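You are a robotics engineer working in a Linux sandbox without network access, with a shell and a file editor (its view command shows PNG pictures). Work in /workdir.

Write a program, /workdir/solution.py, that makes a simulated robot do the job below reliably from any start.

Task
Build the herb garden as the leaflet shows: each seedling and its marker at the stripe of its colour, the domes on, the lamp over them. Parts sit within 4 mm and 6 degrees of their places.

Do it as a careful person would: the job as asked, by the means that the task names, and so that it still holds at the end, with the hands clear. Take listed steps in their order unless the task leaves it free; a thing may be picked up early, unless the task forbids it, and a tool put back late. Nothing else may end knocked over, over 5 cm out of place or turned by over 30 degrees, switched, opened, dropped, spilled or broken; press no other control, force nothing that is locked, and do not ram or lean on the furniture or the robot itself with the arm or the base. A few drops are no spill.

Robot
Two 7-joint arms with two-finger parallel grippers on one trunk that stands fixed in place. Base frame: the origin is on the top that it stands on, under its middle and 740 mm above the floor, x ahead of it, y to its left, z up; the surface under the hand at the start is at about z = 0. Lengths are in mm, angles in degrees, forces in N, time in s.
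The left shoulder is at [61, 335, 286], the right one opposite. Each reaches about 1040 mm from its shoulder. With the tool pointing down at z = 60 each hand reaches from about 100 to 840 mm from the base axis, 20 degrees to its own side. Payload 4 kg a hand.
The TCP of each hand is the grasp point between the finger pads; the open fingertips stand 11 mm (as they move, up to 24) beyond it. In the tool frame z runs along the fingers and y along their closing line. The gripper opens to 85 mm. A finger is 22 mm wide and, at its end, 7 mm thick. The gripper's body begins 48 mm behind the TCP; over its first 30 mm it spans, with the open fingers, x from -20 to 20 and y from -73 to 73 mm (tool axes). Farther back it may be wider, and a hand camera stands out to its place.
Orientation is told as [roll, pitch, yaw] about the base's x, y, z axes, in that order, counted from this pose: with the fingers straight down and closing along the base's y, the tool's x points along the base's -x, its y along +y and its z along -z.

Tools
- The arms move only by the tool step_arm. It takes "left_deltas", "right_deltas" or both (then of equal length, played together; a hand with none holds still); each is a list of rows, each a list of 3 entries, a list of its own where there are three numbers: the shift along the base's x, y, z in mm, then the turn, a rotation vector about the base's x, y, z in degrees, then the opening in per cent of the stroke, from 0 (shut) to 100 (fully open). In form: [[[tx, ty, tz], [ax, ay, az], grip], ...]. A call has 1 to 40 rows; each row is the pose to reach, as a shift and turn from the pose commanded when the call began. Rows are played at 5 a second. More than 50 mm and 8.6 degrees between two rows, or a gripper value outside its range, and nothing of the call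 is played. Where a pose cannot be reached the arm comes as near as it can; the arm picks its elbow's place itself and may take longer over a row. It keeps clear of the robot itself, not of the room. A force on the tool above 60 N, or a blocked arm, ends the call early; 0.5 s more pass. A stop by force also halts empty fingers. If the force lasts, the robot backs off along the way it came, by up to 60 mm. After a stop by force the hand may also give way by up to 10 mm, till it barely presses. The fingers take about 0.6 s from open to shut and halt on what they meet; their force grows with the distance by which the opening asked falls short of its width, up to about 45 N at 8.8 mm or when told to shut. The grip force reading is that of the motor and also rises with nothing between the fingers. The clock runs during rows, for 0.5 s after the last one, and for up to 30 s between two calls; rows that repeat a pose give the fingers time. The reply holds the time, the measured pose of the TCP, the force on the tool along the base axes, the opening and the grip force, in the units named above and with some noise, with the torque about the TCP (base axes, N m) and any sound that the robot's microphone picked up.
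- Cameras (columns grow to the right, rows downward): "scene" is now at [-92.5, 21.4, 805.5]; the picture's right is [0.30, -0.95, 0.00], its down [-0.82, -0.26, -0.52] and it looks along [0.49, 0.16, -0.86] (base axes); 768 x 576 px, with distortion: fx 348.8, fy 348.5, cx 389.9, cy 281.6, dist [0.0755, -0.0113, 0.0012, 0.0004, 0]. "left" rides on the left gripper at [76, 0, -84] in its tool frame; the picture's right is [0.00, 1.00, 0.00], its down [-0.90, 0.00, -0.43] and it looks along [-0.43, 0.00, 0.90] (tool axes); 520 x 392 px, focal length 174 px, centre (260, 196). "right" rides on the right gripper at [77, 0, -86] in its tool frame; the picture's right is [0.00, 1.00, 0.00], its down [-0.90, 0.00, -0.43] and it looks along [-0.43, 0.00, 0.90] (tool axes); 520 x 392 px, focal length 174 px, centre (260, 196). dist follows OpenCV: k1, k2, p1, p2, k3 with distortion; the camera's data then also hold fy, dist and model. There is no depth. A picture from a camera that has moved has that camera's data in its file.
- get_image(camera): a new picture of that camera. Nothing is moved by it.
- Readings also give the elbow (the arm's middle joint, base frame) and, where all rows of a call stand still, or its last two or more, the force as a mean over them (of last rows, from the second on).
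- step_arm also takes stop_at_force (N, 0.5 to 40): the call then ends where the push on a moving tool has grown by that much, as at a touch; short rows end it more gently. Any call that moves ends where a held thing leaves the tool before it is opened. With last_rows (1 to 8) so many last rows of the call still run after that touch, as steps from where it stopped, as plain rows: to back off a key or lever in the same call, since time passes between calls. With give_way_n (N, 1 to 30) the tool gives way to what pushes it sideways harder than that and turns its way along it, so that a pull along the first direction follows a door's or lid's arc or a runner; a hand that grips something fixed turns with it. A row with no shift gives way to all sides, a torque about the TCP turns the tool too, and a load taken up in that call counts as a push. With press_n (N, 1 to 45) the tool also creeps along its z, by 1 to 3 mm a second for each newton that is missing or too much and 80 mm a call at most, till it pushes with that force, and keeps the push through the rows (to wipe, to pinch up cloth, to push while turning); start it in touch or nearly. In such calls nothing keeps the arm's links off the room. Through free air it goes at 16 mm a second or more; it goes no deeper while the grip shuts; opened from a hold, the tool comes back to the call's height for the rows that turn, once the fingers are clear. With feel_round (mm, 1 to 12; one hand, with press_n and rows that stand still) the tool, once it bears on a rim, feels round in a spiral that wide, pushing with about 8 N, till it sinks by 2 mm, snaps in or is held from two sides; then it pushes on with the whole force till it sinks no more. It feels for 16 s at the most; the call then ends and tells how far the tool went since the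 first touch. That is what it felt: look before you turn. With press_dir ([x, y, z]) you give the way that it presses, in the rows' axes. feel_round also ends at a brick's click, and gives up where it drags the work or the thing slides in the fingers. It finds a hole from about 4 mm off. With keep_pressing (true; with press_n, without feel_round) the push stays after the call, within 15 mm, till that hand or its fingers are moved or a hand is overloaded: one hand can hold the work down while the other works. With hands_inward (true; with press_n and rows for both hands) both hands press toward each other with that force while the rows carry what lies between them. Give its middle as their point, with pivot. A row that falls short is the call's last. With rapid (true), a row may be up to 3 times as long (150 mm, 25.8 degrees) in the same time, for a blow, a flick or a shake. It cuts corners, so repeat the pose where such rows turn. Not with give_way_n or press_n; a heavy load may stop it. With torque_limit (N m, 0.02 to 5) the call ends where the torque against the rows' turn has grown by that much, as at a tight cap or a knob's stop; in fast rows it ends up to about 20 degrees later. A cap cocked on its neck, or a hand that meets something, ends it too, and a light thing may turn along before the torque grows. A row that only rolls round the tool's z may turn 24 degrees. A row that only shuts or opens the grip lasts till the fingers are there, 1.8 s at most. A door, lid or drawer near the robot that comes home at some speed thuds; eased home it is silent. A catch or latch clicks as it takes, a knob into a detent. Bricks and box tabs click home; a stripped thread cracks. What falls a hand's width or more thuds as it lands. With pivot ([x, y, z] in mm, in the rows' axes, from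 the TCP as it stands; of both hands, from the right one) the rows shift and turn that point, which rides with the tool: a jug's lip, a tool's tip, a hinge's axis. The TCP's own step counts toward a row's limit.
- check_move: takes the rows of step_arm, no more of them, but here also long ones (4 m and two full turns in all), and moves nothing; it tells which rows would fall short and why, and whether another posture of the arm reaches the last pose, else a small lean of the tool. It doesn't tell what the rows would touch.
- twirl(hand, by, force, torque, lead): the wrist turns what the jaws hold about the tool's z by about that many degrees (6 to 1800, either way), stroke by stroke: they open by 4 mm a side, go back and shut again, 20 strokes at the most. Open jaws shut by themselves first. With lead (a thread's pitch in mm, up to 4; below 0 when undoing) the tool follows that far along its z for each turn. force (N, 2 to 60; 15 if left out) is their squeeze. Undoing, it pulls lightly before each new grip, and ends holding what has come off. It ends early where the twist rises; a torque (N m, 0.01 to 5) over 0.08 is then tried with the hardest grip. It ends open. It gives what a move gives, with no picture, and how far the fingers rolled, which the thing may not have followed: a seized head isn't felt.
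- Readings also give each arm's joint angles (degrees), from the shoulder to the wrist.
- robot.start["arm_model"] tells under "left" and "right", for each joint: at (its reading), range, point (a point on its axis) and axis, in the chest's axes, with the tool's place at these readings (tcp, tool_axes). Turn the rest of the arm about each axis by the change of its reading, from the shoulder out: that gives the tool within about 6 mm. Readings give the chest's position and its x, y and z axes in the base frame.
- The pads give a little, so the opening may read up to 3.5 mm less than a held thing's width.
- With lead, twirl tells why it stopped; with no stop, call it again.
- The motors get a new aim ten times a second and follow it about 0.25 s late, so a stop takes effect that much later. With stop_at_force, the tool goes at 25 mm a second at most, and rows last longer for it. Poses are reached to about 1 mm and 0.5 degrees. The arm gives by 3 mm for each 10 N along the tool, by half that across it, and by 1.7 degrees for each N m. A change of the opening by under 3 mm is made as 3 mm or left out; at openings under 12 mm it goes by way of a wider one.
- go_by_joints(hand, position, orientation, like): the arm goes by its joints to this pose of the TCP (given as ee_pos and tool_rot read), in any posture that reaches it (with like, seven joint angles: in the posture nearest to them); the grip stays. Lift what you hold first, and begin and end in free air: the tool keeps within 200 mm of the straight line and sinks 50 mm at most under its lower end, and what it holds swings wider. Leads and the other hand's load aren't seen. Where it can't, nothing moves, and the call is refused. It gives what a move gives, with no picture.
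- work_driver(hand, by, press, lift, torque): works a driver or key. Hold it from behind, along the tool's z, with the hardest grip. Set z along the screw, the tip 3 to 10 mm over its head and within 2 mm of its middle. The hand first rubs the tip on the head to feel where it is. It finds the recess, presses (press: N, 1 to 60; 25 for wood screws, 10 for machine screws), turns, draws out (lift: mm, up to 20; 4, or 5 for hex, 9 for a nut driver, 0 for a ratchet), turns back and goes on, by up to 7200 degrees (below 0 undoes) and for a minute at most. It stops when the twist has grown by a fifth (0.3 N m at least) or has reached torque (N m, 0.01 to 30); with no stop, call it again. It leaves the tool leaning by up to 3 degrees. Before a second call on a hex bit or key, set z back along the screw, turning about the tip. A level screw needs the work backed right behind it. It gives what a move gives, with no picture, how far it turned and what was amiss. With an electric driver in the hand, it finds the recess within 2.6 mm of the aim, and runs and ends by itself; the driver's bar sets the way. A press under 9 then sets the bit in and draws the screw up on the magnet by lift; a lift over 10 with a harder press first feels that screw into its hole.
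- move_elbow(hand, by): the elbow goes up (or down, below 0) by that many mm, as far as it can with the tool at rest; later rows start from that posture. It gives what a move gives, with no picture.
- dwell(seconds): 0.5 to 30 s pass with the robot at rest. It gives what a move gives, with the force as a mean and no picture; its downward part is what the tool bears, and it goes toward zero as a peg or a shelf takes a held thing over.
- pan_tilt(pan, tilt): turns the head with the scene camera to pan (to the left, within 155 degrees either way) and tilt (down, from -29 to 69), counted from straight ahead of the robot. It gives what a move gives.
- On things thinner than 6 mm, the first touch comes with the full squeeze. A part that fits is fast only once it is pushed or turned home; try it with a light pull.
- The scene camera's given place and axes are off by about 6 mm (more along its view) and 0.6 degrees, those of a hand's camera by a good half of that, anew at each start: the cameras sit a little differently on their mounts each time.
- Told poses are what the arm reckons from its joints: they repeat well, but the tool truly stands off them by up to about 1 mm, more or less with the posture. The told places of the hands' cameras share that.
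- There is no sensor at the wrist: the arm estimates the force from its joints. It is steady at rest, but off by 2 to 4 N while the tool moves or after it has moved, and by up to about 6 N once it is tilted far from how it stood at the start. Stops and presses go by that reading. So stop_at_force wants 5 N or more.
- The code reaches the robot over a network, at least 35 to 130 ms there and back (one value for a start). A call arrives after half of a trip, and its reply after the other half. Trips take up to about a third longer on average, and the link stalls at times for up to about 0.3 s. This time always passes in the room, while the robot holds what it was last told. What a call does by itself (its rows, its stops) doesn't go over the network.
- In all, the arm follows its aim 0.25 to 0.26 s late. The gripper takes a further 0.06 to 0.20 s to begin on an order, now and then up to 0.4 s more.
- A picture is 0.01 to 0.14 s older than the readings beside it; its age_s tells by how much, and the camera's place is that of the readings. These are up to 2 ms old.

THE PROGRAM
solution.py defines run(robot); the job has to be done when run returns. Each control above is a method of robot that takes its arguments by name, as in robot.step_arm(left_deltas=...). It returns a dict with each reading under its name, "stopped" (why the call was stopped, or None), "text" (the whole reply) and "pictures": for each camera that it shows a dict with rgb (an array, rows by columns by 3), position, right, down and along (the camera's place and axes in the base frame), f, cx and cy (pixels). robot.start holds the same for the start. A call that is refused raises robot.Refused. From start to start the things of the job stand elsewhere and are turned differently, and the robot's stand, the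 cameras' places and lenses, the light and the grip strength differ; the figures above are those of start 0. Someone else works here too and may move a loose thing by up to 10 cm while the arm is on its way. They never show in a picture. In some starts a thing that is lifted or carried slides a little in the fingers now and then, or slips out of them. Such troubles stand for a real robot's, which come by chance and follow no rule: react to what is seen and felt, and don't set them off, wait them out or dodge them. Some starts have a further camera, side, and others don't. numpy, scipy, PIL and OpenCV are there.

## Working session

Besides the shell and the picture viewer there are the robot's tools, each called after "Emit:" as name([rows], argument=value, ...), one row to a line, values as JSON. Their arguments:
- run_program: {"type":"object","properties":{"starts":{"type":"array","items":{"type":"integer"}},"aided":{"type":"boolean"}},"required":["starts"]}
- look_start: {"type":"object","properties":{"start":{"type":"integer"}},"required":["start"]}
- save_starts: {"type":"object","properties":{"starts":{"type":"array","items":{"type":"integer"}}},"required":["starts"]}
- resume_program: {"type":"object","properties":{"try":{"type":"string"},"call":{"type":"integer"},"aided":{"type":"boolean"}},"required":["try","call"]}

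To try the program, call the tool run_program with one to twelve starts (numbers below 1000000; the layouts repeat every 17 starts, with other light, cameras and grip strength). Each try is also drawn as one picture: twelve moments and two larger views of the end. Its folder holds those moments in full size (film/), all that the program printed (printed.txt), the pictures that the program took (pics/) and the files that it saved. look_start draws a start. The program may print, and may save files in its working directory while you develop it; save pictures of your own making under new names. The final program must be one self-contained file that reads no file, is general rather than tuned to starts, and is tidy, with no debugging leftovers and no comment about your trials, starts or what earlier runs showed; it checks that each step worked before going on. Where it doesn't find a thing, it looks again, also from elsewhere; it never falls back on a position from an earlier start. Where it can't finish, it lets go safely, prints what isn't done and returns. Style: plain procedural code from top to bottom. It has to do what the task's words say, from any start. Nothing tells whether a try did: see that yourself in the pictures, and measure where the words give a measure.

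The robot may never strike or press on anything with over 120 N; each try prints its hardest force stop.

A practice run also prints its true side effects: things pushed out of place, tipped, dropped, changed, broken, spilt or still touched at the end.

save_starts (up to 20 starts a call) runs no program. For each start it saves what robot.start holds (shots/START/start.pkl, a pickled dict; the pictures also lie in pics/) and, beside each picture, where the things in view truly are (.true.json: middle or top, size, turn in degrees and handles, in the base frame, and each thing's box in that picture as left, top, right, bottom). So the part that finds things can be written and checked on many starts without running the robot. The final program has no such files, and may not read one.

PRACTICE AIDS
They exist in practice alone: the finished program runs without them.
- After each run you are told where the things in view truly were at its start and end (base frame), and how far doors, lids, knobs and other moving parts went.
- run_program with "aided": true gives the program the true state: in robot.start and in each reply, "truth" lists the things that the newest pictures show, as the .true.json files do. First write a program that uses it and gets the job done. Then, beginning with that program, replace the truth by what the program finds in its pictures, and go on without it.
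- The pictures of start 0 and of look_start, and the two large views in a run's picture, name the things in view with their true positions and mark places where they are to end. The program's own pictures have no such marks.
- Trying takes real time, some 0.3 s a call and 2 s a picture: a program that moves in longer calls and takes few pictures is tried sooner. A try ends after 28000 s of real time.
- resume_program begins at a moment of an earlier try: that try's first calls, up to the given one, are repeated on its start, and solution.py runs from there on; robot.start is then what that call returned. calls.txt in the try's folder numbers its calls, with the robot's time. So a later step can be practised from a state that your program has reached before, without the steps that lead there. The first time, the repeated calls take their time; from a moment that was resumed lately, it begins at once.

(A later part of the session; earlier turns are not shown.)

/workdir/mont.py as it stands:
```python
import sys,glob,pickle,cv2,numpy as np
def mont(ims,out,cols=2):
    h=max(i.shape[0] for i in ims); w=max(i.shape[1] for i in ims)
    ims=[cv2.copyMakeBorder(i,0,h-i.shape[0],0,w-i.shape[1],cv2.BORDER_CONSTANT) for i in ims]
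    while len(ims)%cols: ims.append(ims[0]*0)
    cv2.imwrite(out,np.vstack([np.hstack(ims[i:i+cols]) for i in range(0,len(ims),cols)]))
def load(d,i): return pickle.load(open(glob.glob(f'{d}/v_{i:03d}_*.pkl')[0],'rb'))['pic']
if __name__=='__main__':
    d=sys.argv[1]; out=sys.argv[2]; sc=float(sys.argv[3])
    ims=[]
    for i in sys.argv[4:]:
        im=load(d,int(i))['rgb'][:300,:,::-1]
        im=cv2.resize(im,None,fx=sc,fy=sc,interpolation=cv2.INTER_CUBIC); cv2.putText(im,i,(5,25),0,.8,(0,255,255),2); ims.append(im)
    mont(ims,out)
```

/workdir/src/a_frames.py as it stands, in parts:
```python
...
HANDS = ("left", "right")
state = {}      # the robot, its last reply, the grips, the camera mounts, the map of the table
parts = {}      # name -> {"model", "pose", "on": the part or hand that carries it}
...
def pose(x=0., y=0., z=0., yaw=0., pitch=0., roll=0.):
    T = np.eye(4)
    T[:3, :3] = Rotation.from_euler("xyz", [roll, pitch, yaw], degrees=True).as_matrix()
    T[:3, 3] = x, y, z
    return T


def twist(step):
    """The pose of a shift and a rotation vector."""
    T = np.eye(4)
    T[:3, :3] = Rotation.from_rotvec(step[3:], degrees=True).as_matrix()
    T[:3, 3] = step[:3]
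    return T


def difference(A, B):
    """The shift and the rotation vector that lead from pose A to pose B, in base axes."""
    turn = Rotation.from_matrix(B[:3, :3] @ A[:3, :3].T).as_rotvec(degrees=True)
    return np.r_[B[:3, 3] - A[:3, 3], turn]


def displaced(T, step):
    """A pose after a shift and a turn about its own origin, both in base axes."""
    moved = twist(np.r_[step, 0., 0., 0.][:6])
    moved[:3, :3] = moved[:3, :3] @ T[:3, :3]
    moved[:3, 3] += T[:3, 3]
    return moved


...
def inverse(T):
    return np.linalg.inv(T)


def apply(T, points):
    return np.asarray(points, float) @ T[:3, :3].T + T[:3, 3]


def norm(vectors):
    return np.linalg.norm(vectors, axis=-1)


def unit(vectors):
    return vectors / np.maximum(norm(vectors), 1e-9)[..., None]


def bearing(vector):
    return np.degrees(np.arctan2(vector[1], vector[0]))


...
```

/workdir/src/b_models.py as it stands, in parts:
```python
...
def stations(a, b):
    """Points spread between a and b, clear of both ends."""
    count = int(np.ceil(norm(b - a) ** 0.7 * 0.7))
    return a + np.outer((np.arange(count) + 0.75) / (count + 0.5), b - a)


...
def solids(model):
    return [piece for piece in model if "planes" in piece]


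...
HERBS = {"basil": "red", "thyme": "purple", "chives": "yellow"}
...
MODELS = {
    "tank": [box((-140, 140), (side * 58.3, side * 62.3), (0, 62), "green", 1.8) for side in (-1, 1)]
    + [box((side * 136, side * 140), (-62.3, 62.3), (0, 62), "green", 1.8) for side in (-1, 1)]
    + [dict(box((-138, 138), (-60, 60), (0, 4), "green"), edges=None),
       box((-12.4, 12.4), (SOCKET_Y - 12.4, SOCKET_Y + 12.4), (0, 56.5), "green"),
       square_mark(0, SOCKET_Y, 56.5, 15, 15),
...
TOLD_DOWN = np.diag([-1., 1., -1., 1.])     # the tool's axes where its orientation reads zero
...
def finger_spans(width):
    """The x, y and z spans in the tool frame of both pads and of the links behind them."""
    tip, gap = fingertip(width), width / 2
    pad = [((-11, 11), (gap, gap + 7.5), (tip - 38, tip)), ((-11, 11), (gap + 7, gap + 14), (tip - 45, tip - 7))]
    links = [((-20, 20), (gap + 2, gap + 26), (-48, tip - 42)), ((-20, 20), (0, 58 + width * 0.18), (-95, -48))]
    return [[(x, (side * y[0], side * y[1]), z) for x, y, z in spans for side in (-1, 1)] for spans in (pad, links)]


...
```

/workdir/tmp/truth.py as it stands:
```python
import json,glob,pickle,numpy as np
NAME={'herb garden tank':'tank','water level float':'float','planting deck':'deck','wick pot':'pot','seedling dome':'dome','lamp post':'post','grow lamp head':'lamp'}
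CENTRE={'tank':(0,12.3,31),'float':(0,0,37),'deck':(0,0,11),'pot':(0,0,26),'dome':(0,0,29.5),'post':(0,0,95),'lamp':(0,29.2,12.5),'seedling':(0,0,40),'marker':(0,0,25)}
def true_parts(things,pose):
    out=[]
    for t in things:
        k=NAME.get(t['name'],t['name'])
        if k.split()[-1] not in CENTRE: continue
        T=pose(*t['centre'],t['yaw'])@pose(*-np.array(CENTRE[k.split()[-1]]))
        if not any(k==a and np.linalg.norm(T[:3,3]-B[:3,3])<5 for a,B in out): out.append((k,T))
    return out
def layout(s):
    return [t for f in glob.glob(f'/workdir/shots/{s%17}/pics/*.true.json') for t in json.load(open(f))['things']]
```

View /workdir/tmp/a.png

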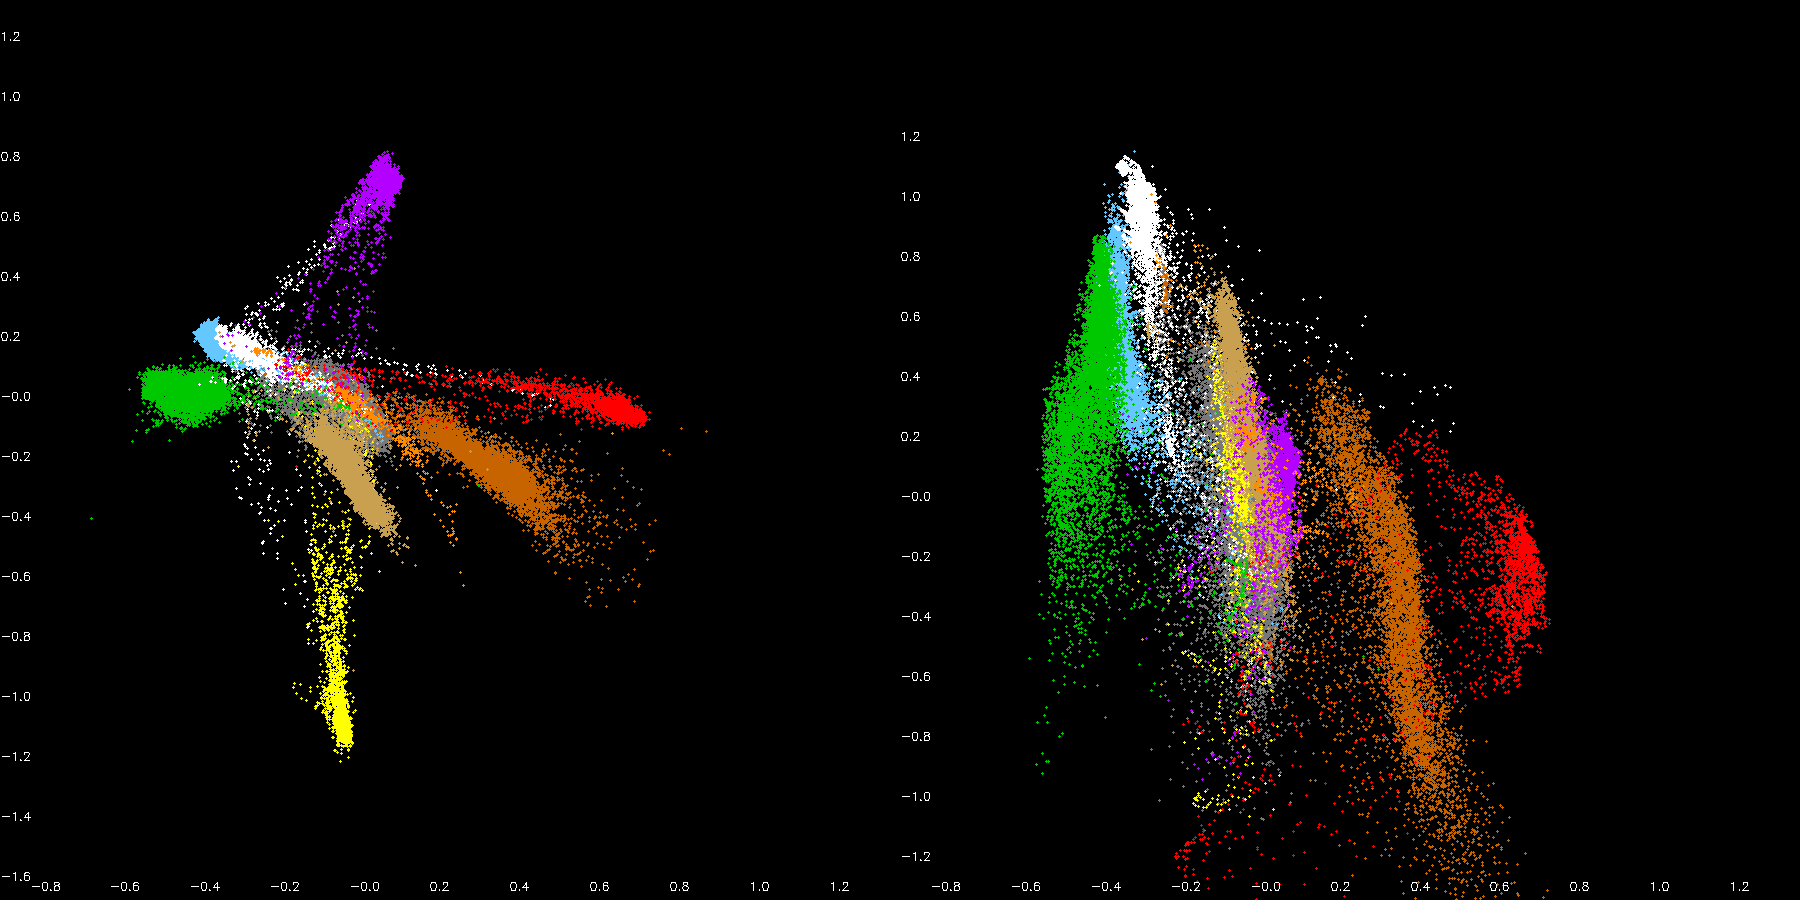

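View /workdir/tmp/b.png

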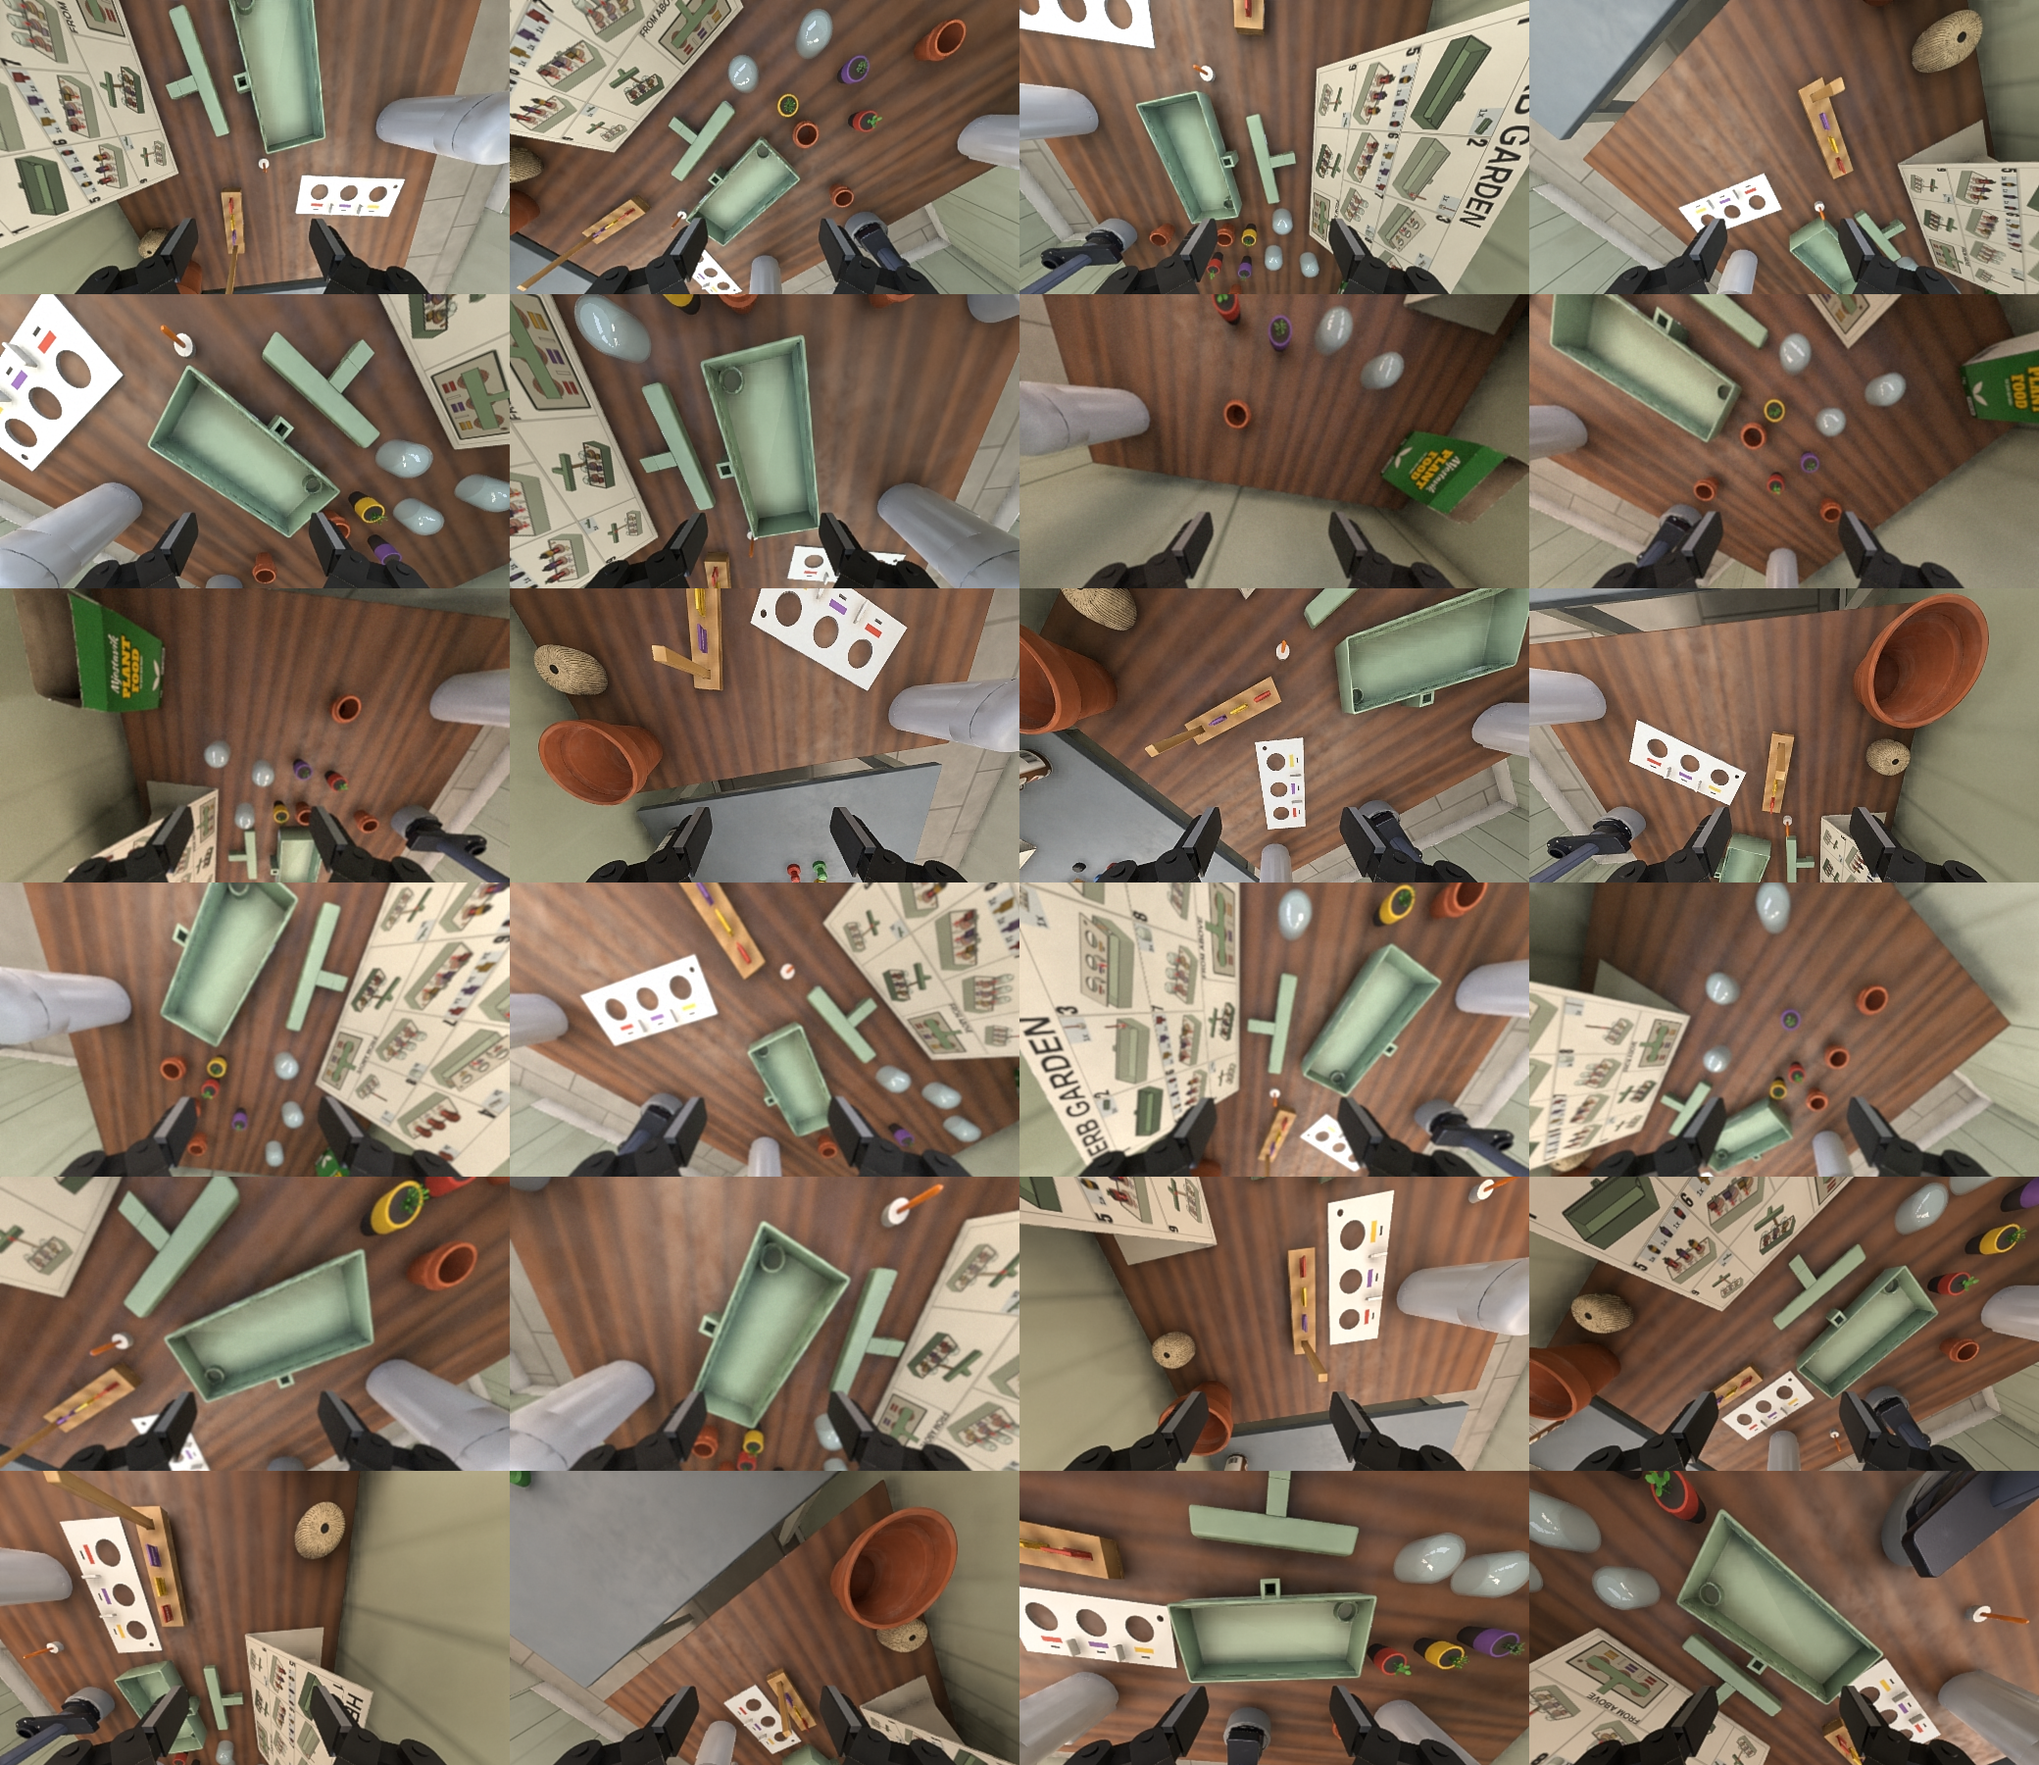

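```bash
cd /workdir/src && cat > c_vision.py <<'E'
# ---------------------------------------------------------------- pictures

ROWS = 300          # farther down, a hand's picture shows only the gripper
HAIR = np.array([0.5, 0.5])


def classify(image):
    """Masks of the materials, from each pixel's colour relative to the table's."""
    logs = np.log(cv2.GaussianBlur(image, (0, 0), 0.7) + 6)
    tints = np.stack([logs[..., 0] - logs[..., 1], logs[..., 2] - logs[..., 1], logs.mean(2)], -1)
    red, blue = tints[::2, ::2, 0], tints[::2, ::2, 1]
    brown = (red > 0.17) & (red < 0.44) & (abs(blue + 0.75 * red) < 0.12)
    table = np.median(tints[::2, ::2][brown], 0) if brown.sum() > 500 else np.array([0.3, -0.22, 4.5])
    a, b, light = np.moveaxis(tints - table, -1, 0)
    c = b + 0.75 * a
    return {"table": (a > -0.17) & (a < 0.12) & (c > -0.11) & (c < 0.14) & (light < 0.65) & (light > -1.),
            "wood": (a > -0.18) & (a < 0.15) & (c < -0.11) & (b > -0.58) & (b < -0.06),
            "clay": (a > 0.12) & (b < -0.3 * a), "orange": (a > 0.06) & (b < -0.11),
            "red": (a > 0.2) & (b > -0.3 * a), "purple": (b > 0.32) & (a > -0.2),
            "yellow": (b < -0.5) & (a > -0.25) & (a < 0.1), "green": (a < -0.3) & (b > -0.13) & (b < 0.11),
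            "white": (a > -0.42) & (a < -0.14) & (b > 0.08) & (light > 0.45),
            "clear": (a > -0.45) & (a < -0.19) & (b > 0.09) & (b < 0.32) & (light > -0.1)}


def told_camera(picture):
    T = np.eye(4)
    T[:3] = np.array([picture["right"], picture["down"], picture["along"], picture["position"]]).T
    return T


def make_view(hand, picture, width):
    image = picture["rgb"][:ROWS].astype(np.float32)
    told = told_camera(picture)
    view = dict(hand=hand, image=image, told=told, f=picture["f"], tool=told @ state["tool_in_camera"][hand],
                centre=np.array([picture["cx"], picture["cy"]]) - HAIR, masks=classify(image))
    fingers = np.zeros(image.shape[:2], np.uint8)
    for span in sum(finger_spans(width), []):
        fill(fingers, project(view, apply(view["tool"], list(itertools.product(*span)))), 1)
    view["clear"] = cv2.dilate(fingers, disc(2 if state["calibrated"] else 8)) == 0
    return view


def camera(view):
    return view["told"] @ state["mount"][view["hand"]]


def project(view, points):
    C = camera(view)
    local = (points - C[:3, 3]) @ C[:3, :3]
    return local[:, :2] / np.maximum(local[:, 2:], 5.) * view["f"] + view["centre"]


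def unproject(view, pixel, z):
    """Where a pixel's ray meets the level z."""
    C = camera(view)
    ray = C[:3, :3] @ np.r_[(pixel - view["centre"]) / view["f"], 1.]
    return C[:3, 3] + ray * (z - C[2, 3]) / min(ray[2], -0.05)


def lookup(mask, pixels):
    """A mask's values at these pixels; false outside the picture."""
    u, v = np.round(pixels).astype(int).T
    inside = (u >= 2) & (v >= 2) & (u < mask.shape[1] - 2) & (v < mask.shape[0] - 2)
    return inside & mask[v * inside, u * inside]


def disc(radius):
    return cv2.getStructuringElement(cv2.MORPH_ELLIPSE, (2 * radius + 1, 2 * radius + 1))


def fill(canvas, pixels, value):
    hull = cv2.convexHull(np.round(np.clip(pixels, -3000, 3000) * 8).astype(np.int32))
    cv2.fillConvexPoly(canvas, hull, int(value), shift=3)


def paint(view, model, T, canvas, corner=(0, 0), scale=1.):
    """Draw each piece's number, counted from 1, the nearest last."""
    eye = apply(inverse(T), camera(view)[:3, 3])
    order = sorted(range(len(model)), key=lambda i: ("planes" not in model[i], -norm(model[i]["middle"] - eye)))
    for i in order:
        if "planes" in model[i] or (model[i]["colour"] and eye[2] > model[i]["middle"][2]):
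            fill(canvas, (project(view, apply(T, model[i]["corners"])) + HAIR) / scale - HAIR - corner, i + 1)
    return canvas


def silhouettes(view, names):
    canvas = np.zeros(view["clear"].shape, np.uint8)
    for name in names:
        paint(view, parts[name]["model"], parts[name]["pose"], canvas)
    return canvas > 0


# ---------------------------------------------------------------- fitting a model to edges

def outline(model, eye):
    """Points and directions of the edges that face an eye given in the model's frame."""
    rows = np.vstack([piece["edges"] for piece in model if piece["edges"] is not None])
    points, along, a, b, rounding = rows[:, :3], rows[:, 3:6], rows[:, 6:9], rows[:, 9:12], rows[:, 12:]
    sight = unit(eye - points)
    front_a, front_b = (sight * a).sum(1) > 0, (sight * b).sum(1) > 0
    shown = np.where(rounding[:, 0] > 0, front_a != front_b, front_a | front_b)
    out = unit(np.cross(along, sight))
    out *= np.sign((out * (a + b)).sum(1))[:, None]
    points, along = [(points + out * rounding)[shown]], [along[shown]]
    for piece in model:
        if "profile" not in piece or piece["edges"] is None:
            continue
        offset = eye - piece["foot"]
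        for (r0, z0), (r1, z1) in zip(piece["profile"], piece["profile"][1:]):
            cosine = (r0 + (r1 - r0) * (offset[2] - z0) / (z1 - z0)) / max(norm(offset[:2]), 1e-6)
            for angle in np.arctan2(offset[1], offset[0]) + np.array([-1, 1]) * np.arccos(np.clip(cosine, -1, 1)):
                if abs(cosine) < 1:
                    ends = [piece["foot"] + [r * np.cos(angle), r * np.sin(angle), z] for r, z in ((r0, z0), (r1, z1))]
                    points.append(stations(*ends))
                    along.append(np.tile(unit(ends[1] - ends[0]), (len(points[-1]), 1)))
    return np.vstack(points), np.vstack(along)


def hidden(points, eye, model, shrink):
    """Which points lie behind a solid of the model; all in the model's frame."""
    covered = np.zeros(len(points), bool)
    sights = unit(points - eye)
    for piece in solids(model):
        near = np.flatnonzero(norm(np.cross(sights, piece["middle"] - eye)) < piece["radius"] + 2)
        if len(near):
            normals, offsets = piece["planes"][:, :3], piece["planes"][:, 3] + shrink
            here, there = points[near] @ normals.T + offsets, normals @ eye + offsets
            crossing = here / np.where(abs(here - there) < 1e-9, 1e-9, here - there)
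            enters = np.where(here > 0, np.where(there > 0, 2., crossing), 0.).max(1)
            leaves = np.where((there > 0) & (here <= 0), crossing, 1.).min(1)
            covered[near[enters < leaves]] = True
    return covered


def visible_edges(view, model, T, others):
    """The model's edge points that the view should show, and their directions, in the model's frame."""
    eye = camera(view)[:3, 3]
    own_eye = apply(inverse(T), eye)
    points, along = outline(model, own_eye)
    world = apply(T, points)
    keep = np.flatnonzero(lookup(view["clear"], project(view, world)) & ((world - eye) @ camera(view)[:3, 2] > 25))
    keep = keep[~hidden(points[keep], own_eye, model, 0.4)]
    for name in others:
        back = inverse(parts[name]["pose"])
        shrink = -1.5 if parts[name]["on"] in HANDS else 0.3
        keep = keep[~hidden(apply(back, world[keep]), apply(back, eye), parts[name]["model"], shrink)]
    return points[keep], along[keep]


def probe(view, model, T, others, reach):
    """For each visible edge point: its pixel, its normal there and the contrast along that normal."""
    points, along = visible_edges(view, model, T, others)
    if len(points) < 8:
        return None
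    world, C = apply(T, points), camera(view)
    pixels = project(view, world)
    tangents = project(view, apply(T, points + along * 0.1)) - pixels
    weights = np.minimum(norm(tangents) * 20, 1.)
    tangents = unit(tangents)
    normals = tangents[:, ::-1] * [1, -1]
    local = (world - C[:3, 3]) @ C[:3, :3]
    slopes = np.c_[normals, -(normals * local[:, :2]).sum(1) / local[:, 2]] * view["f"] / local[:, 2:] @ C[:3, :3].T
    steps = np.arange(-reach - 1, reach + 1.1, 0.5)
    colours = 0.
    for side in (-1, 0, 1):
        grid = ((pixels + side * tangents)[:, None] + normals[:, None] * steps[:, None]).astype(np.float32)
        colours += cv2.remap(view["image"], grid, None, cv2.INTER_CUBIC, borderMode=cv2.BORDER_REPLICATE) / 3
    return dict(points=points, world=world, pixels=pixels, normals=normals, slopes=slopes, weights=weights,
                steps=steps[1:-1], contrast=norm(colours[:, 2:] - colours[:, :-2]))


def jacobian(edges, F):
    """How far each edge point moves along its normal, in pixels, for a twist in frame F."""
    turning = np.cross(edges["world"] - F[:3, 3], edges["slopes"]) * np.pi / 180
    return np.c_[edges["slopes"] @ F[:3, :3], turning @ F[:3, :3]]


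def nearest_edges(edges, reach):
    """The offset of the best contrast peak near each point, and how much it counts."""
    contrast, steps = edges["contrast"], edges["steps"]
    left, mid, right = contrast[:, :-2], contrast[:, 1:-1], contrast[:, 2:]
    merit = np.sqrt(mid) * (mid >= left) * (mid > right) * np.exp(-(steps[1:-1] / reach) ** 2)
    rows, best = np.arange(len(merit)), merit.argmax(1)
    a, b, c = left[rows, best], mid[rows, best], right[rows, best]
    offsets = steps[best + 1] + 0.25 * np.clip((a - c) / np.minimum(a - 2 * b + c, -1e-6), -1, 1)
    return offsets, (merit.max(1) > 0) * b ** 4 / (b ** 4 + 9. ** 4)


def best_jump(edges, J, spread):
    """Of many twists within the spread, the one that lays the most points on edges."""
    strength = ndimage.gaussian_filter1d(edges["contrast"] ** 2 / (edges["contrast"] ** 2 + 25. ** 2), 1., axis=1)
    some = np.arange(0, len(J), 1 + len(J) // 300)
    draws, best = np.random.default_rng(0).normal(size=(900, 6)), np.zeros(6)
    draws[0] = 0
    for scale in (1., 0.35):
        tried = best + draws * scale
        index = np.clip(np.round(((tried * spread) @ J[some].T - edges["steps"][0]) * 2), 0, strength.shape[1] - 1)
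        merit = strength[some, index.astype(int)] @ edges["weights"][some] / edges["weights"][some].sum()
        best = tried[np.argmax(merit - 0.004 * (tried ** 2).sum(1))]
    return best * spread


def fit(view, model, start, spread, others=(), frame=None):
    """The pose that lays a model on the picture's edges.

    spread: how far the start pose may be off, as three shifts and three turns in the axes of frame.
    The result's support is the share of the visible edge points that found an edge.
    """
    F = pose(*start[:3, 3]) if frame is None else frame
    spread, T, step = np.array(spread, float), start, np.zeros(6)
    edges = probe(view, model, T, others, 12)
    if edges:
        step = best_jump(edges, jacobian(edges, F), spread)
    for reach in (2.5, 1.5, 1.5, 1.):
        T = F @ twist(step) @ inverse(F) @ start
        edges = probe(view, model, T, others, 3)
        if edges is None:
            return dict(pose=start, support=0., count=0)
        J = jacobian(edges, F @ twist(np.r_[step[:3], 0., 0., 0.]))
        offsets, found = nearest_edges(edges, reach)
        change = np.zeros(6)
        for _ in range(4):
            misses = offsets - J @ change
            weights = edges["weights"] * found / (1 + (misses / (0.35 * reach)) ** 2) / 0.6 ** 2
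            H = (J.T * weights) @ J + np.diag(spread ** -2.)
            change = np.linalg.solve(H, (J.T * weights) @ offsets - step / spread ** 2)
        step = step + change
    support = np.average(found * (abs(misses) < 0.7), weights=edges["weights"])
    return dict(pose=F @ twist(step) @ inverse(F) @ start, support=support, count=edges["weights"].sum(),
                points=edges["points"], normals=edges["normals"], slopes=edges["slopes"], weights=weights,
                pixels=edges["pixels"] + edges["normals"] * offsets[:, None])


def colour_share(view, model, T, others=()):
    """The share of the model's visible surface that has its own colour, and that surface in pixels."""
    canvas = paint(view, model, T, np.zeros(view["clear"].shape, np.uint8))
    nearer = [name for name in others if parts[name]["on"] in HANDS or top(name) > T[2, 3] + 10]
    shown = view["clear"] & ~silhouettes(view, nearer)
    colour = model[0]["colour"]
    own = np.isin(canvas, [i + 1 for i, piece in enumerate(model) if piece["colour"] == colour]) & shown
    return (view["masks"][colour][own].mean() if own.any() else 0.), own.sum()


def top(name):
    return max(apply(parts[name]["pose"], piece["corners"])[:, 2].max() for piece in parts[name]["model"])


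# ---------------------------------------------------------------- searching a picture

def corners_of(model):
    return np.vstack([piece["corners"] for piece in solids(model)])


def match(view, model, T, masks, leeway):
    """Slide the model's coloured silhouette over the picture; the best score and the pose there."""
    corners = apply(T, corners_of(model))
    pixels, middle = project(view, corners), apply(T, model[0]["middle"])
    size = np.ptp(pixels, axis=0).max()
    level = int(np.clip(np.log2(size / 36), 0, 2))
    scale = 2 ** level
    corner = np.floor(pixels.min(0) / scale).astype(int) - 4
    width, height = np.ceil(pixels.max(0) / scale).astype(int) + 5 - corner
    if size > 600:
        return 0., T
    canvas = paint(view, model, T, np.zeros((height, width), np.uint8), corner, scale)
    colours = np.array([None] + [piece["colour"] for piece in model])[canvas]
    solid = (canvas > 0).astype(np.uint8)
    around = (cv2.dilate(solid, disc(3)) > cv2.dilate(solid, disc(1))) | (colours == "other")
    present = [colour for colour in masks if (colours == colour).sum() > 3]
    if model[0]["colour"] not in present:
        return 0., T
    pad = int(leeway * view["f"] / norm(middle - camera(view)[:3, 3]) / scale) + 2
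    scores = 0.
    for colour in present:
        inside = colours == colour
        kernel = (inside / inside.sum() - around / around.sum()).astype(np.float32) / len(present)
        shift = np.array([[1., 0., pad - corner[0]], [0., 1., pad - corner[1]]])
        patch = cv2.warpAffine(masks[colour][level], shift, (width + 2 * pad, height + 2 * pad))
        scores = scores + cv2.matchTemplate(patch, kernel, cv2.TM_CCORR)
    _, score, _, place = cv2.minMaxLoc(scores)
    there = unproject(view, project(view, middle[None])[0] + (np.array(place) - pad) * scale, middle[2])
    return score, displaced(T, there - middle)


def search(view, model, stances, turns, ignore=None, most=5):
    """Poses at which the picture may show the model, best first.

    stances: how the model may rest at the origin; turns: in how many directions each is tried.
    """
    usable = view["clear"] if ignore is None else view["clear"] & ~ignore
    masks = {}
    for colour in {piece["colour"] for piece in model} & set(view["masks"]):
        mask = (view["masks"][colour] & usable).astype(np.float32)
        masks[colour] = [cv2.resize(mask, None, fx=k, fy=k, interpolation=cv2.INTER_AREA) for k in (1, 0.5, 0.25)]
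    hub, cell = model[0]["middle"] if len(model) < 5 else corners_of(model).mean(0), 40. + 30 * (turns > 1)
    level = apply(stances[0], hub)[2]
    spots = np.argwhere(cv2.erode(masks[model[0]["colour"]][0], np.ones((2, 2)))[::3, ::3] > 0)[:, ::-1] * 3.
    C = camera(view)
    rays = np.c_[(spots - view["centre"]) / view["f"], np.ones(len(spots))] @ C[:3, :3].T
    rays = rays[unit(rays)[:, 2] < -0.45]
    ground = C[:2, 3] + rays[:, :2] * (level - C[2, 3]) / rays[:, 2:]
    ground = ground[off_table(ground) < 0]
    cells, index, counts = np.unique(np.floor(ground / cell), axis=0, return_inverse=True, return_counts=True)
    found = []
    for i in np.flatnonzero(counts >= 2):
        seed = ground[index.ravel() == i].mean(0)
        for stance, turn in itertools.product(stances, np.arange(turns) * 360. / turns):
            T = pose(yaw=turn) @ stance
            T[:2, 3] += seed - apply(T, hub)[:2]
            found.append(match(view, model, T, masks, cell * 0.7))
    best = []
    for score, T in sorted(found, key=lambda item: -item[0]):
        if score < 0.2 or len(best) == most:
            break
        if not any(alike(model, T, other, turns) for _, other in best):
            best.append((score, T))
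    for spin in (180. / turns, 90. / turns, 45. / turns) if turns > 1 else (0.,):
        best = [max((match(view, model, turned_about(T, hub, spin * k), masks, 12.) for k in {0, -bool(spin), bool(spin)}),
                    key=lambda item: item[0]) for _, T in best]
    return sorted((item for item in best if item[0] > 0.3), key=lambda item: -item[0])


def turned_about(T, hub, angle):
    about = pose(*apply(T, hub))
    return about @ pose(yaw=angle) @ inverse(about) @ T


def alike(model, A, B, turns):
    middle = corners_of(model).mean(0)
    return norm(apply(A, middle) - apply(B, middle)) < 25 and (turns == 1 or norm(difference(A, B)[3:]) < 40)


# ---------------------------------------------------------------- the map of free space

CELL = 15.
GRID_CORNER, GRID_SHAPE = np.array([-240., -1080., 0.]), (82, 145, 21)
GRID = GRID_CORNER + CELL * np.indices(GRID_SHAPE).reshape(3, -1).T


def carve(view):
    """Mark as free all space through which the view sees the table or a known part."""
    known = cv2.dilate(silhouettes(view, parts).astype(np.uint8), disc(2)) > 0
    free = ((view["masks"]["table"] | known) & view["clear"]).astype(np.uint8)
    free = cv2.morphologyEx(cv2.morphologyEx(free, cv2.MORPH_CLOSE, disc(1)), cv2.MORPH_OPEN, disc(3)) > 0
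    C = camera(view)
    left = np.flatnonzero(state["filled"])
    left = left[((GRID[left] - C[:3, 3]) @ C[:3, 2] > 20) & (unit(GRID[left] - C[:3, 3])[:, 2] < -0.4)]
    state["filled"][left[lookup(free, project(view, GRID[left]))]] = False
    seen = ndimage.binary_opening(~state["filled"].reshape(GRID_SHAPE)[:, :, 0], iterations=2)
    labels, count = ndimage.label(seen)
    if count:
        table = labels == 1 + np.argmax(np.bincount(labels.ravel())[1:])
        state["table"] = ConvexHull(GRID_CORNER[:2] + CELL * np.argwhere(table)).equations
    state["clutter"] = None


def off_table(points):
    """How far points lie outside the part of the table that has been seen; below zero inside it."""
    return (points[:, :2] @ state["table"][:, :2].T + state["table"][:, 2]).max(1)


def clutter_distance(points):
    """How far points are from things on the table that are no part of the kit."""
    if state["clutter"] is None:
        filled = (state["filled"] & (off_table(GRID) < 0)).reshape(GRID_SHAPE)
        filled[:, :, 0] = ndimage.binary_opening(filled[:, :, 0], np.ones((2, 2)))
        for z in range(1, GRID_SHAPE[2]):
            filled[:, :, z] &= ndimage.binary_dilation(filled[:, :, z - 1]) if z % 2 else filled[:, :, z - 1]
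        state["clutter"] = (ndimage.distance_transform_edt(~filled) - 0.5) * CELL
    index = (points - GRID_CORNER) / CELL
    above = np.maximum(index[:, 2] - GRID_SHAPE[2] + 1, 0) * CELL
    return ndimage.map_coordinates(state["clutter"], index.T, order=1, mode="nearest") + above


# ---------------------------------------------------------------- taking stock

ROUND = ["pot", "dome", "float"] + [herb + " seedling" for herb in HERBS]
WANTED = {"tank": 1, "deck": 1, "full rack": 1, "lamp": 1, "pot": 3, "dome": 3, "float": 1}
WANTED.update({herb + " seedling": 1 for herb in HERBS})
FROM_AFAR = (5., 5., 6., 0.3, 0.3, 2.)


def evidence(views, kind, T):
    """How strongly the views, taken together, speak for a part of this kind at this pose."""
    model, total, sightings = MODELS[kind], 0., []
    whole = len(outline(model, np.array([0., -200., 400.]))[0])
    for view in views:
        if len(visible_edges(view, model, T, parts)[0]) < 0.3 * whole:
            continue
        found = fit(view, model, T, FROM_AFAR, parts)
        share, area = colour_share(view, model, found["pose"], parts)
        if area > 20:
            total += (min(found["support"], share) - 0.35) * min(area / 300, 1.)
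            if min(found["support"], share) > 0.4:
                sightings.append((view, found))
    return total, sightings


def take_stock(views):
    """Search the views for the parts not yet known; every sighting is kept for the calibration."""
    for kind, wanted in WANTED.items():
        model, turns = MODELS[kind], 1 if kind in ROUND else 20
        names = [kind] if wanted == 1 else [f"{kind} {i + 1}" for i in range(wanted)]
        names = [name for name in names if name not in parts]
        leads, weighed = [], []
        for view in views if names else []:
            if kind not in view.setdefault("leads", {}):
                view["leads"][kind] = search(view, model, [np.eye(4)], turns, silhouettes(view, parts), 2 + wanted)
            leads += view["leads"][kind]
        for _, T in sorted(leads, key=lambda item: -item[0]):
            taken = [other for _, other, _ in weighed] + [p["pose"] for p in parts.values() if p["model"] is model]
            if len(weighed) < 3 + wanted and not any(alike(model, T, other, turns) for other in taken):
                total, sightings = evidence(views, kind, T)
                weighed.append((total, T, sightings))
        for name, (total, T, sightings) in zip(names, sorted(weighed, key=lambda item: -item[0])):
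            if total > 0.2:
                parts[name] = dict(model=model, pose=T, on=None, sightings=sightings)


def adjust(views):
    """Solve for the cameras' mounts and the parts' places from all sightings at once."""
    names = [name for name in parts if parts[name].get("sightings")]
    slots = {key: 6 * i + np.arange(6) for i, key in enumerate(list(HANDS) + names + [id(view) for view in views])}
    spread = np.r_[[4., 4., 7., 0.35, 0.35, 0.35] * 2, [50., 50., 0.05, 0.01, 0.01, 20.] * len(names),
                   [0.4, 0.4, 0.4, 0.06, 0.06, 0.06] * len(views)]
    total = np.zeros(len(spread))
    for _ in range(3):
        H, g = np.diag(spread ** -2.), np.zeros(len(spread))
        for hand in HANDS:
            g[slots[hand]] = -difference(np.eye(4), state["mount"][hand]) / spread[slots[hand]] ** 2
        for name in names:
            T = parts[name]["pose"]
            for view, found in parts[name]["sightings"]:
                edges = dict(found, world=apply(T, found["points"]))
                misses = ((found["pixels"] - project(view, edges["world"])) * found["normals"]).sum(1)
                by_camera = -jacobian(edges, camera(view))
                J = np.c_[jacobian(edges, T), by_camera, by_camera]
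                index = np.r_[slots[name], slots[view["hand"]], slots[id(view)]]
                H[np.ix_(index, index)] += (J.T * found["weights"]) @ J
                g[index] += (J.T * found["weights"]) @ misses
        total = np.linalg.solve(H, g)
        for hand in HANDS:
            state["mount"][hand] = state["mount"][hand] @ twist(total[slots[hand]])
        for name in names:
            parts[name]["pose"] = parts[name]["pose"] @ twist(total[slots[name]])


def calibrate(views):
    """Adjust, find every part's edges anew in every view, and adjust again."""
    adjust(views)
    for name, part in parts.items():
        if "sightings" in part:
            others = [other for other in parts if other != name]
            fits = [(view, fit(view, part["model"], part["pose"], (1., 1., 1., 0.1, 0.1, 0.3), others))
                    for view in views]
            part["sightings"] = [(view, found) for view, found in fits if found["support"] > 0.4 and found["count"] > 25]
    adjust(views)


E
cd /workdir; cat > tmp/tsurvey.py <<'E'
import sys,time; sys.path[:0]=['/workdir','/workdir/tmp']
exec(''.join(open(f'src/{f}.py').read() for f in('a_frames','b_models','c_vision')))
from truth import *
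from mont import mont
def overlay(view,sc=1.7):
    im=cv2.resize(view['image'][:,:,::-1].astype(np.uint8),None,fx=sc,fy=sc,interpolation=cv2.INTER_CUBIC)
    for n,p in parts.items():
        P,_=visible_edges(view,p['model'],p['pose'],[o for o in parts if o!=n])
        for u in project(view,apply(p['pose'],P)): im[int((u[1]+.5)*sc),int((u[0]+.5)*sc)]=(0,255,0)
    c,_=cv2.findContours(cv2.resize((~view['clear']).astype(np.uint8),None,fx=sc,fy=sc),cv2.RETR_LIST,cv2.CHAIN_APPROX_NONE); cv2.drawContours(im,c,-1,(255,0,255))
    return im
def setup(d):
    parts.clear(); parts['robot']=dict(model=MODELS['robot'],pose=np.eye(4),on=None)
    st=d['start']; tl=lambda h: pose(*st[h+'_ee_pos'],*st[h+'_tool_rot'][::-1])@TOLD_DOWN
    state.update(mount={h:np.eye(4) for h in HANDS},tool_in_camera={h:inverse(told_camera(d['pics'][h]))@tl(h) for h in HANDS},calibrated=False,filled=np.ones(len(GRID),bool))
if __name__=='__main__':
  for f in sys.argv[1:]:
    s=int(f.split('start')[1].split('/')[0]); d=pickle.load(open(f+'/survey.pkl','rb')); tp=true_parts(layout(s),pose)
    tp.append(('full rack',[T for k,T in tp if k=='chives marker'][0]@pose(z=-8)))
    for use in('high','all'):
        setup(d); t=time.time()
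        views=[make_view(v['hand'],v['pic'],v['width']) for v in d['views'] if use=='all' or v['tool'][2,3]>300]
        for v in views: carve(v)
        t1=time.time(); take_stock(views); t2=time.time(); calibrate(views)
        print(s,use,len(views),'times',np.round([t1-t,t2-t1,time.time()-t2],1),[difference(np.eye(4),state['mount'][h]).round(2).tolist() for h in HANDS])
        out=''
        for n,p in parts.items():
            c=[difference(T,p['pose']) for k,T in tp if MODELS[k] is p['model']]
            if n=='robot': continue
            e=min(c,key=lambda e:norm(e[:3])) if c else np.r_[p['pose'][:3,3],0,0,bearing(p['pose'][:,0])]
            out+=f"{n}:{len(p['sightings'])} {e[0]:.1f},{e[1]:.1f}"+(f",{e[5]:.1f}" if n in('tank','deck','lamp','full rack') else '')+' | '
        print('   ',len(parts)-1,out)
    mont([overlay(v) for v in views[:6]],'tmp/a.png')
E
python3 tmp/tsurvey.py runs/008_start3 runs/008_start5 runs/008_start0
```

```text
3 high 7 times [ 0.2 13.1  0.6] [[-4.72, 1.55, -0.78, -0.01, 0.1, -0.01], [0.35, 4.12, 1.11, -0.29, -0.31, 0.08]]
    11 tank:6 -2.5,-2.0,-0.1 | deck:5 -1.4,-0.8,-0.0 | full rack:5 -1.0,-1.2,-0.1 | lamp:5 481.9,-209.8,-93.1 | pot 1:4 -0.9,-0.0 | pot 2:1 -0.6,-1.2 | dome 1:4 -0.6,0.2 | dome 2:3 0.2,-1.3 | dome 3:3 0.7,-0.2 | float:4 -0.3,-1.6 | chives seedling:3 -0.3,-0.6 | 
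3 all 9 times [ 0.2 16.6  0.9] [[-5.16, 0.64, 0.03, -0.1, 0.13, -0.07], [-1.47, 4.16, 3.07, -0.19, -0.1, 0.09]]
    12 tank:8 -0.6,0.2,0.2 | deck:6 -0.9,-0.3,0.0 | full rack:6 -1.1,-0.6,-0.1 | lamp:7 481.6,-210.3,-93.0 | pot 1:6 0.5,0.3 | pot 2:2 1.0,-0.3 | dome 1:4 -0.4,0.6 | dome 2:3 0.5,0.4 | dome 3:3 0.6,0.6 | float:6 -0.3,-0.2 | basil seedling:4 -0.2,0.0 | chives seedling:5 0.9,-0.4 | 
5 high 8 times [ 0.2 12.   1. ] [[4.06, -5.43, -0.79, -1.26, 0.03, 0.24], [4.1, -4.17, -6.93, -0.17, -0.22, -0.19]]
    14 tank:5 0.5,-3.1,0.4 | deck:5 -0.4,-0.3,0.3 | full rack:6 -0.1,-4.8,0.2 | lamp:4 366.1,-22.2,-89.7 | pot 1:5 -0.1,-1.0 | pot 2:1 0.6,-0.7 | pot 3:1 0.3,-1.7 | dome 1:4 0.1,-0.7 | dome 2:1 -0.4,-2.1 | dome 3:3 -1.3,1.6 | float:4 -1.7,0.8 | basil seedling:5 -0.1,-1.0 | thyme seedling:5 0.0,-0.4 | chives seedling:5 0.1,-0.1 | 
5 all 12 times [ 0.2 17.5  1.5] [[3.83, 1.67, 2.23, -0.53, -0.01, 0.12], [2.09, -4.83, -8.49, -0.34, -0.07, -0.06]]
    14 tank:10 -0.1,-0.3,0.2 | deck:9 -0.5,0.0,0.5 | full rack:10 -0.6,-2.6,-0.0 | lamp:7 367.1,-19.9,-89.9 | pot 1:7 -0.1,0.0 | pot 2:3 -2.0,-6.1 | pot 3:1 -1.4,-1.1 | dome 1:7 -0.2,0.5 | dome 2:5 -0.1,0.3 | dome 3:3 -0.6,-0.3 | float:5 -1.4,0.9 | basil seedling:8 -0.6,-0.3 | thyme seedling:6 0.1,-0.2 | chives seedling:7 -0.3,0.3 | 
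0 high 7 times [ 0.1 12.   0.9] [[1.89, 0.7, -9.74, 0.04, -0.24, 0.11], [1.13, 1.16, -3.39, -0.21, 0.22, 0.06]]
    13 tank:6 0.2,1.0,0.2 | deck:4 0.4,1.9,-0.3 | full rack:4 0.3,0.3,0.3 | lamp:6 469.7,180.0,-82.9 | pot 1:4 -1.6,0.5 | pot 2:4 -0.5,0.4 | pot 3:4 -1.5,1.6 | dome 1:4 -0.3,0.7 | dome 2:4 -0.9,0.3 | dome 3:4 -0.3,0.2 | float:3 0.1,0.7 | basil seedling:5 -1.8,0.5 | thyme seedling:5 -1.1,0.0 | 
0 all 9 times [ 0.2 16.1  1.2] [[1.57, 0.67, -9.64, 0.05, -0.22, 0.12], [1.06, 1.14, -3.04, -0.19, 0.23, 0.08]]
    14 tank:8 0.4,1.0,0.1 | deck:6 0.7,1.5,-0.2 | full rack:5 0.4,0.0,0.3 | lamp:8 469.6,179.9,-83.0 | pot 1:6 -0.9,1.7 | pot 2:4 -1.3,0.5 | pot 3:5 -0.2,0.5 | dome 1:6 -0.3,0.2 | dome 2:5 -0.3,0.6 | dome 3:5 -0.7,0.2 | float:5 0.4,0.7 | basil seedling:5 -1.5,0.5 | thyme seedling:5 -0.9,0.0 | chives seedling:6 -0.4,0.3 | 
```

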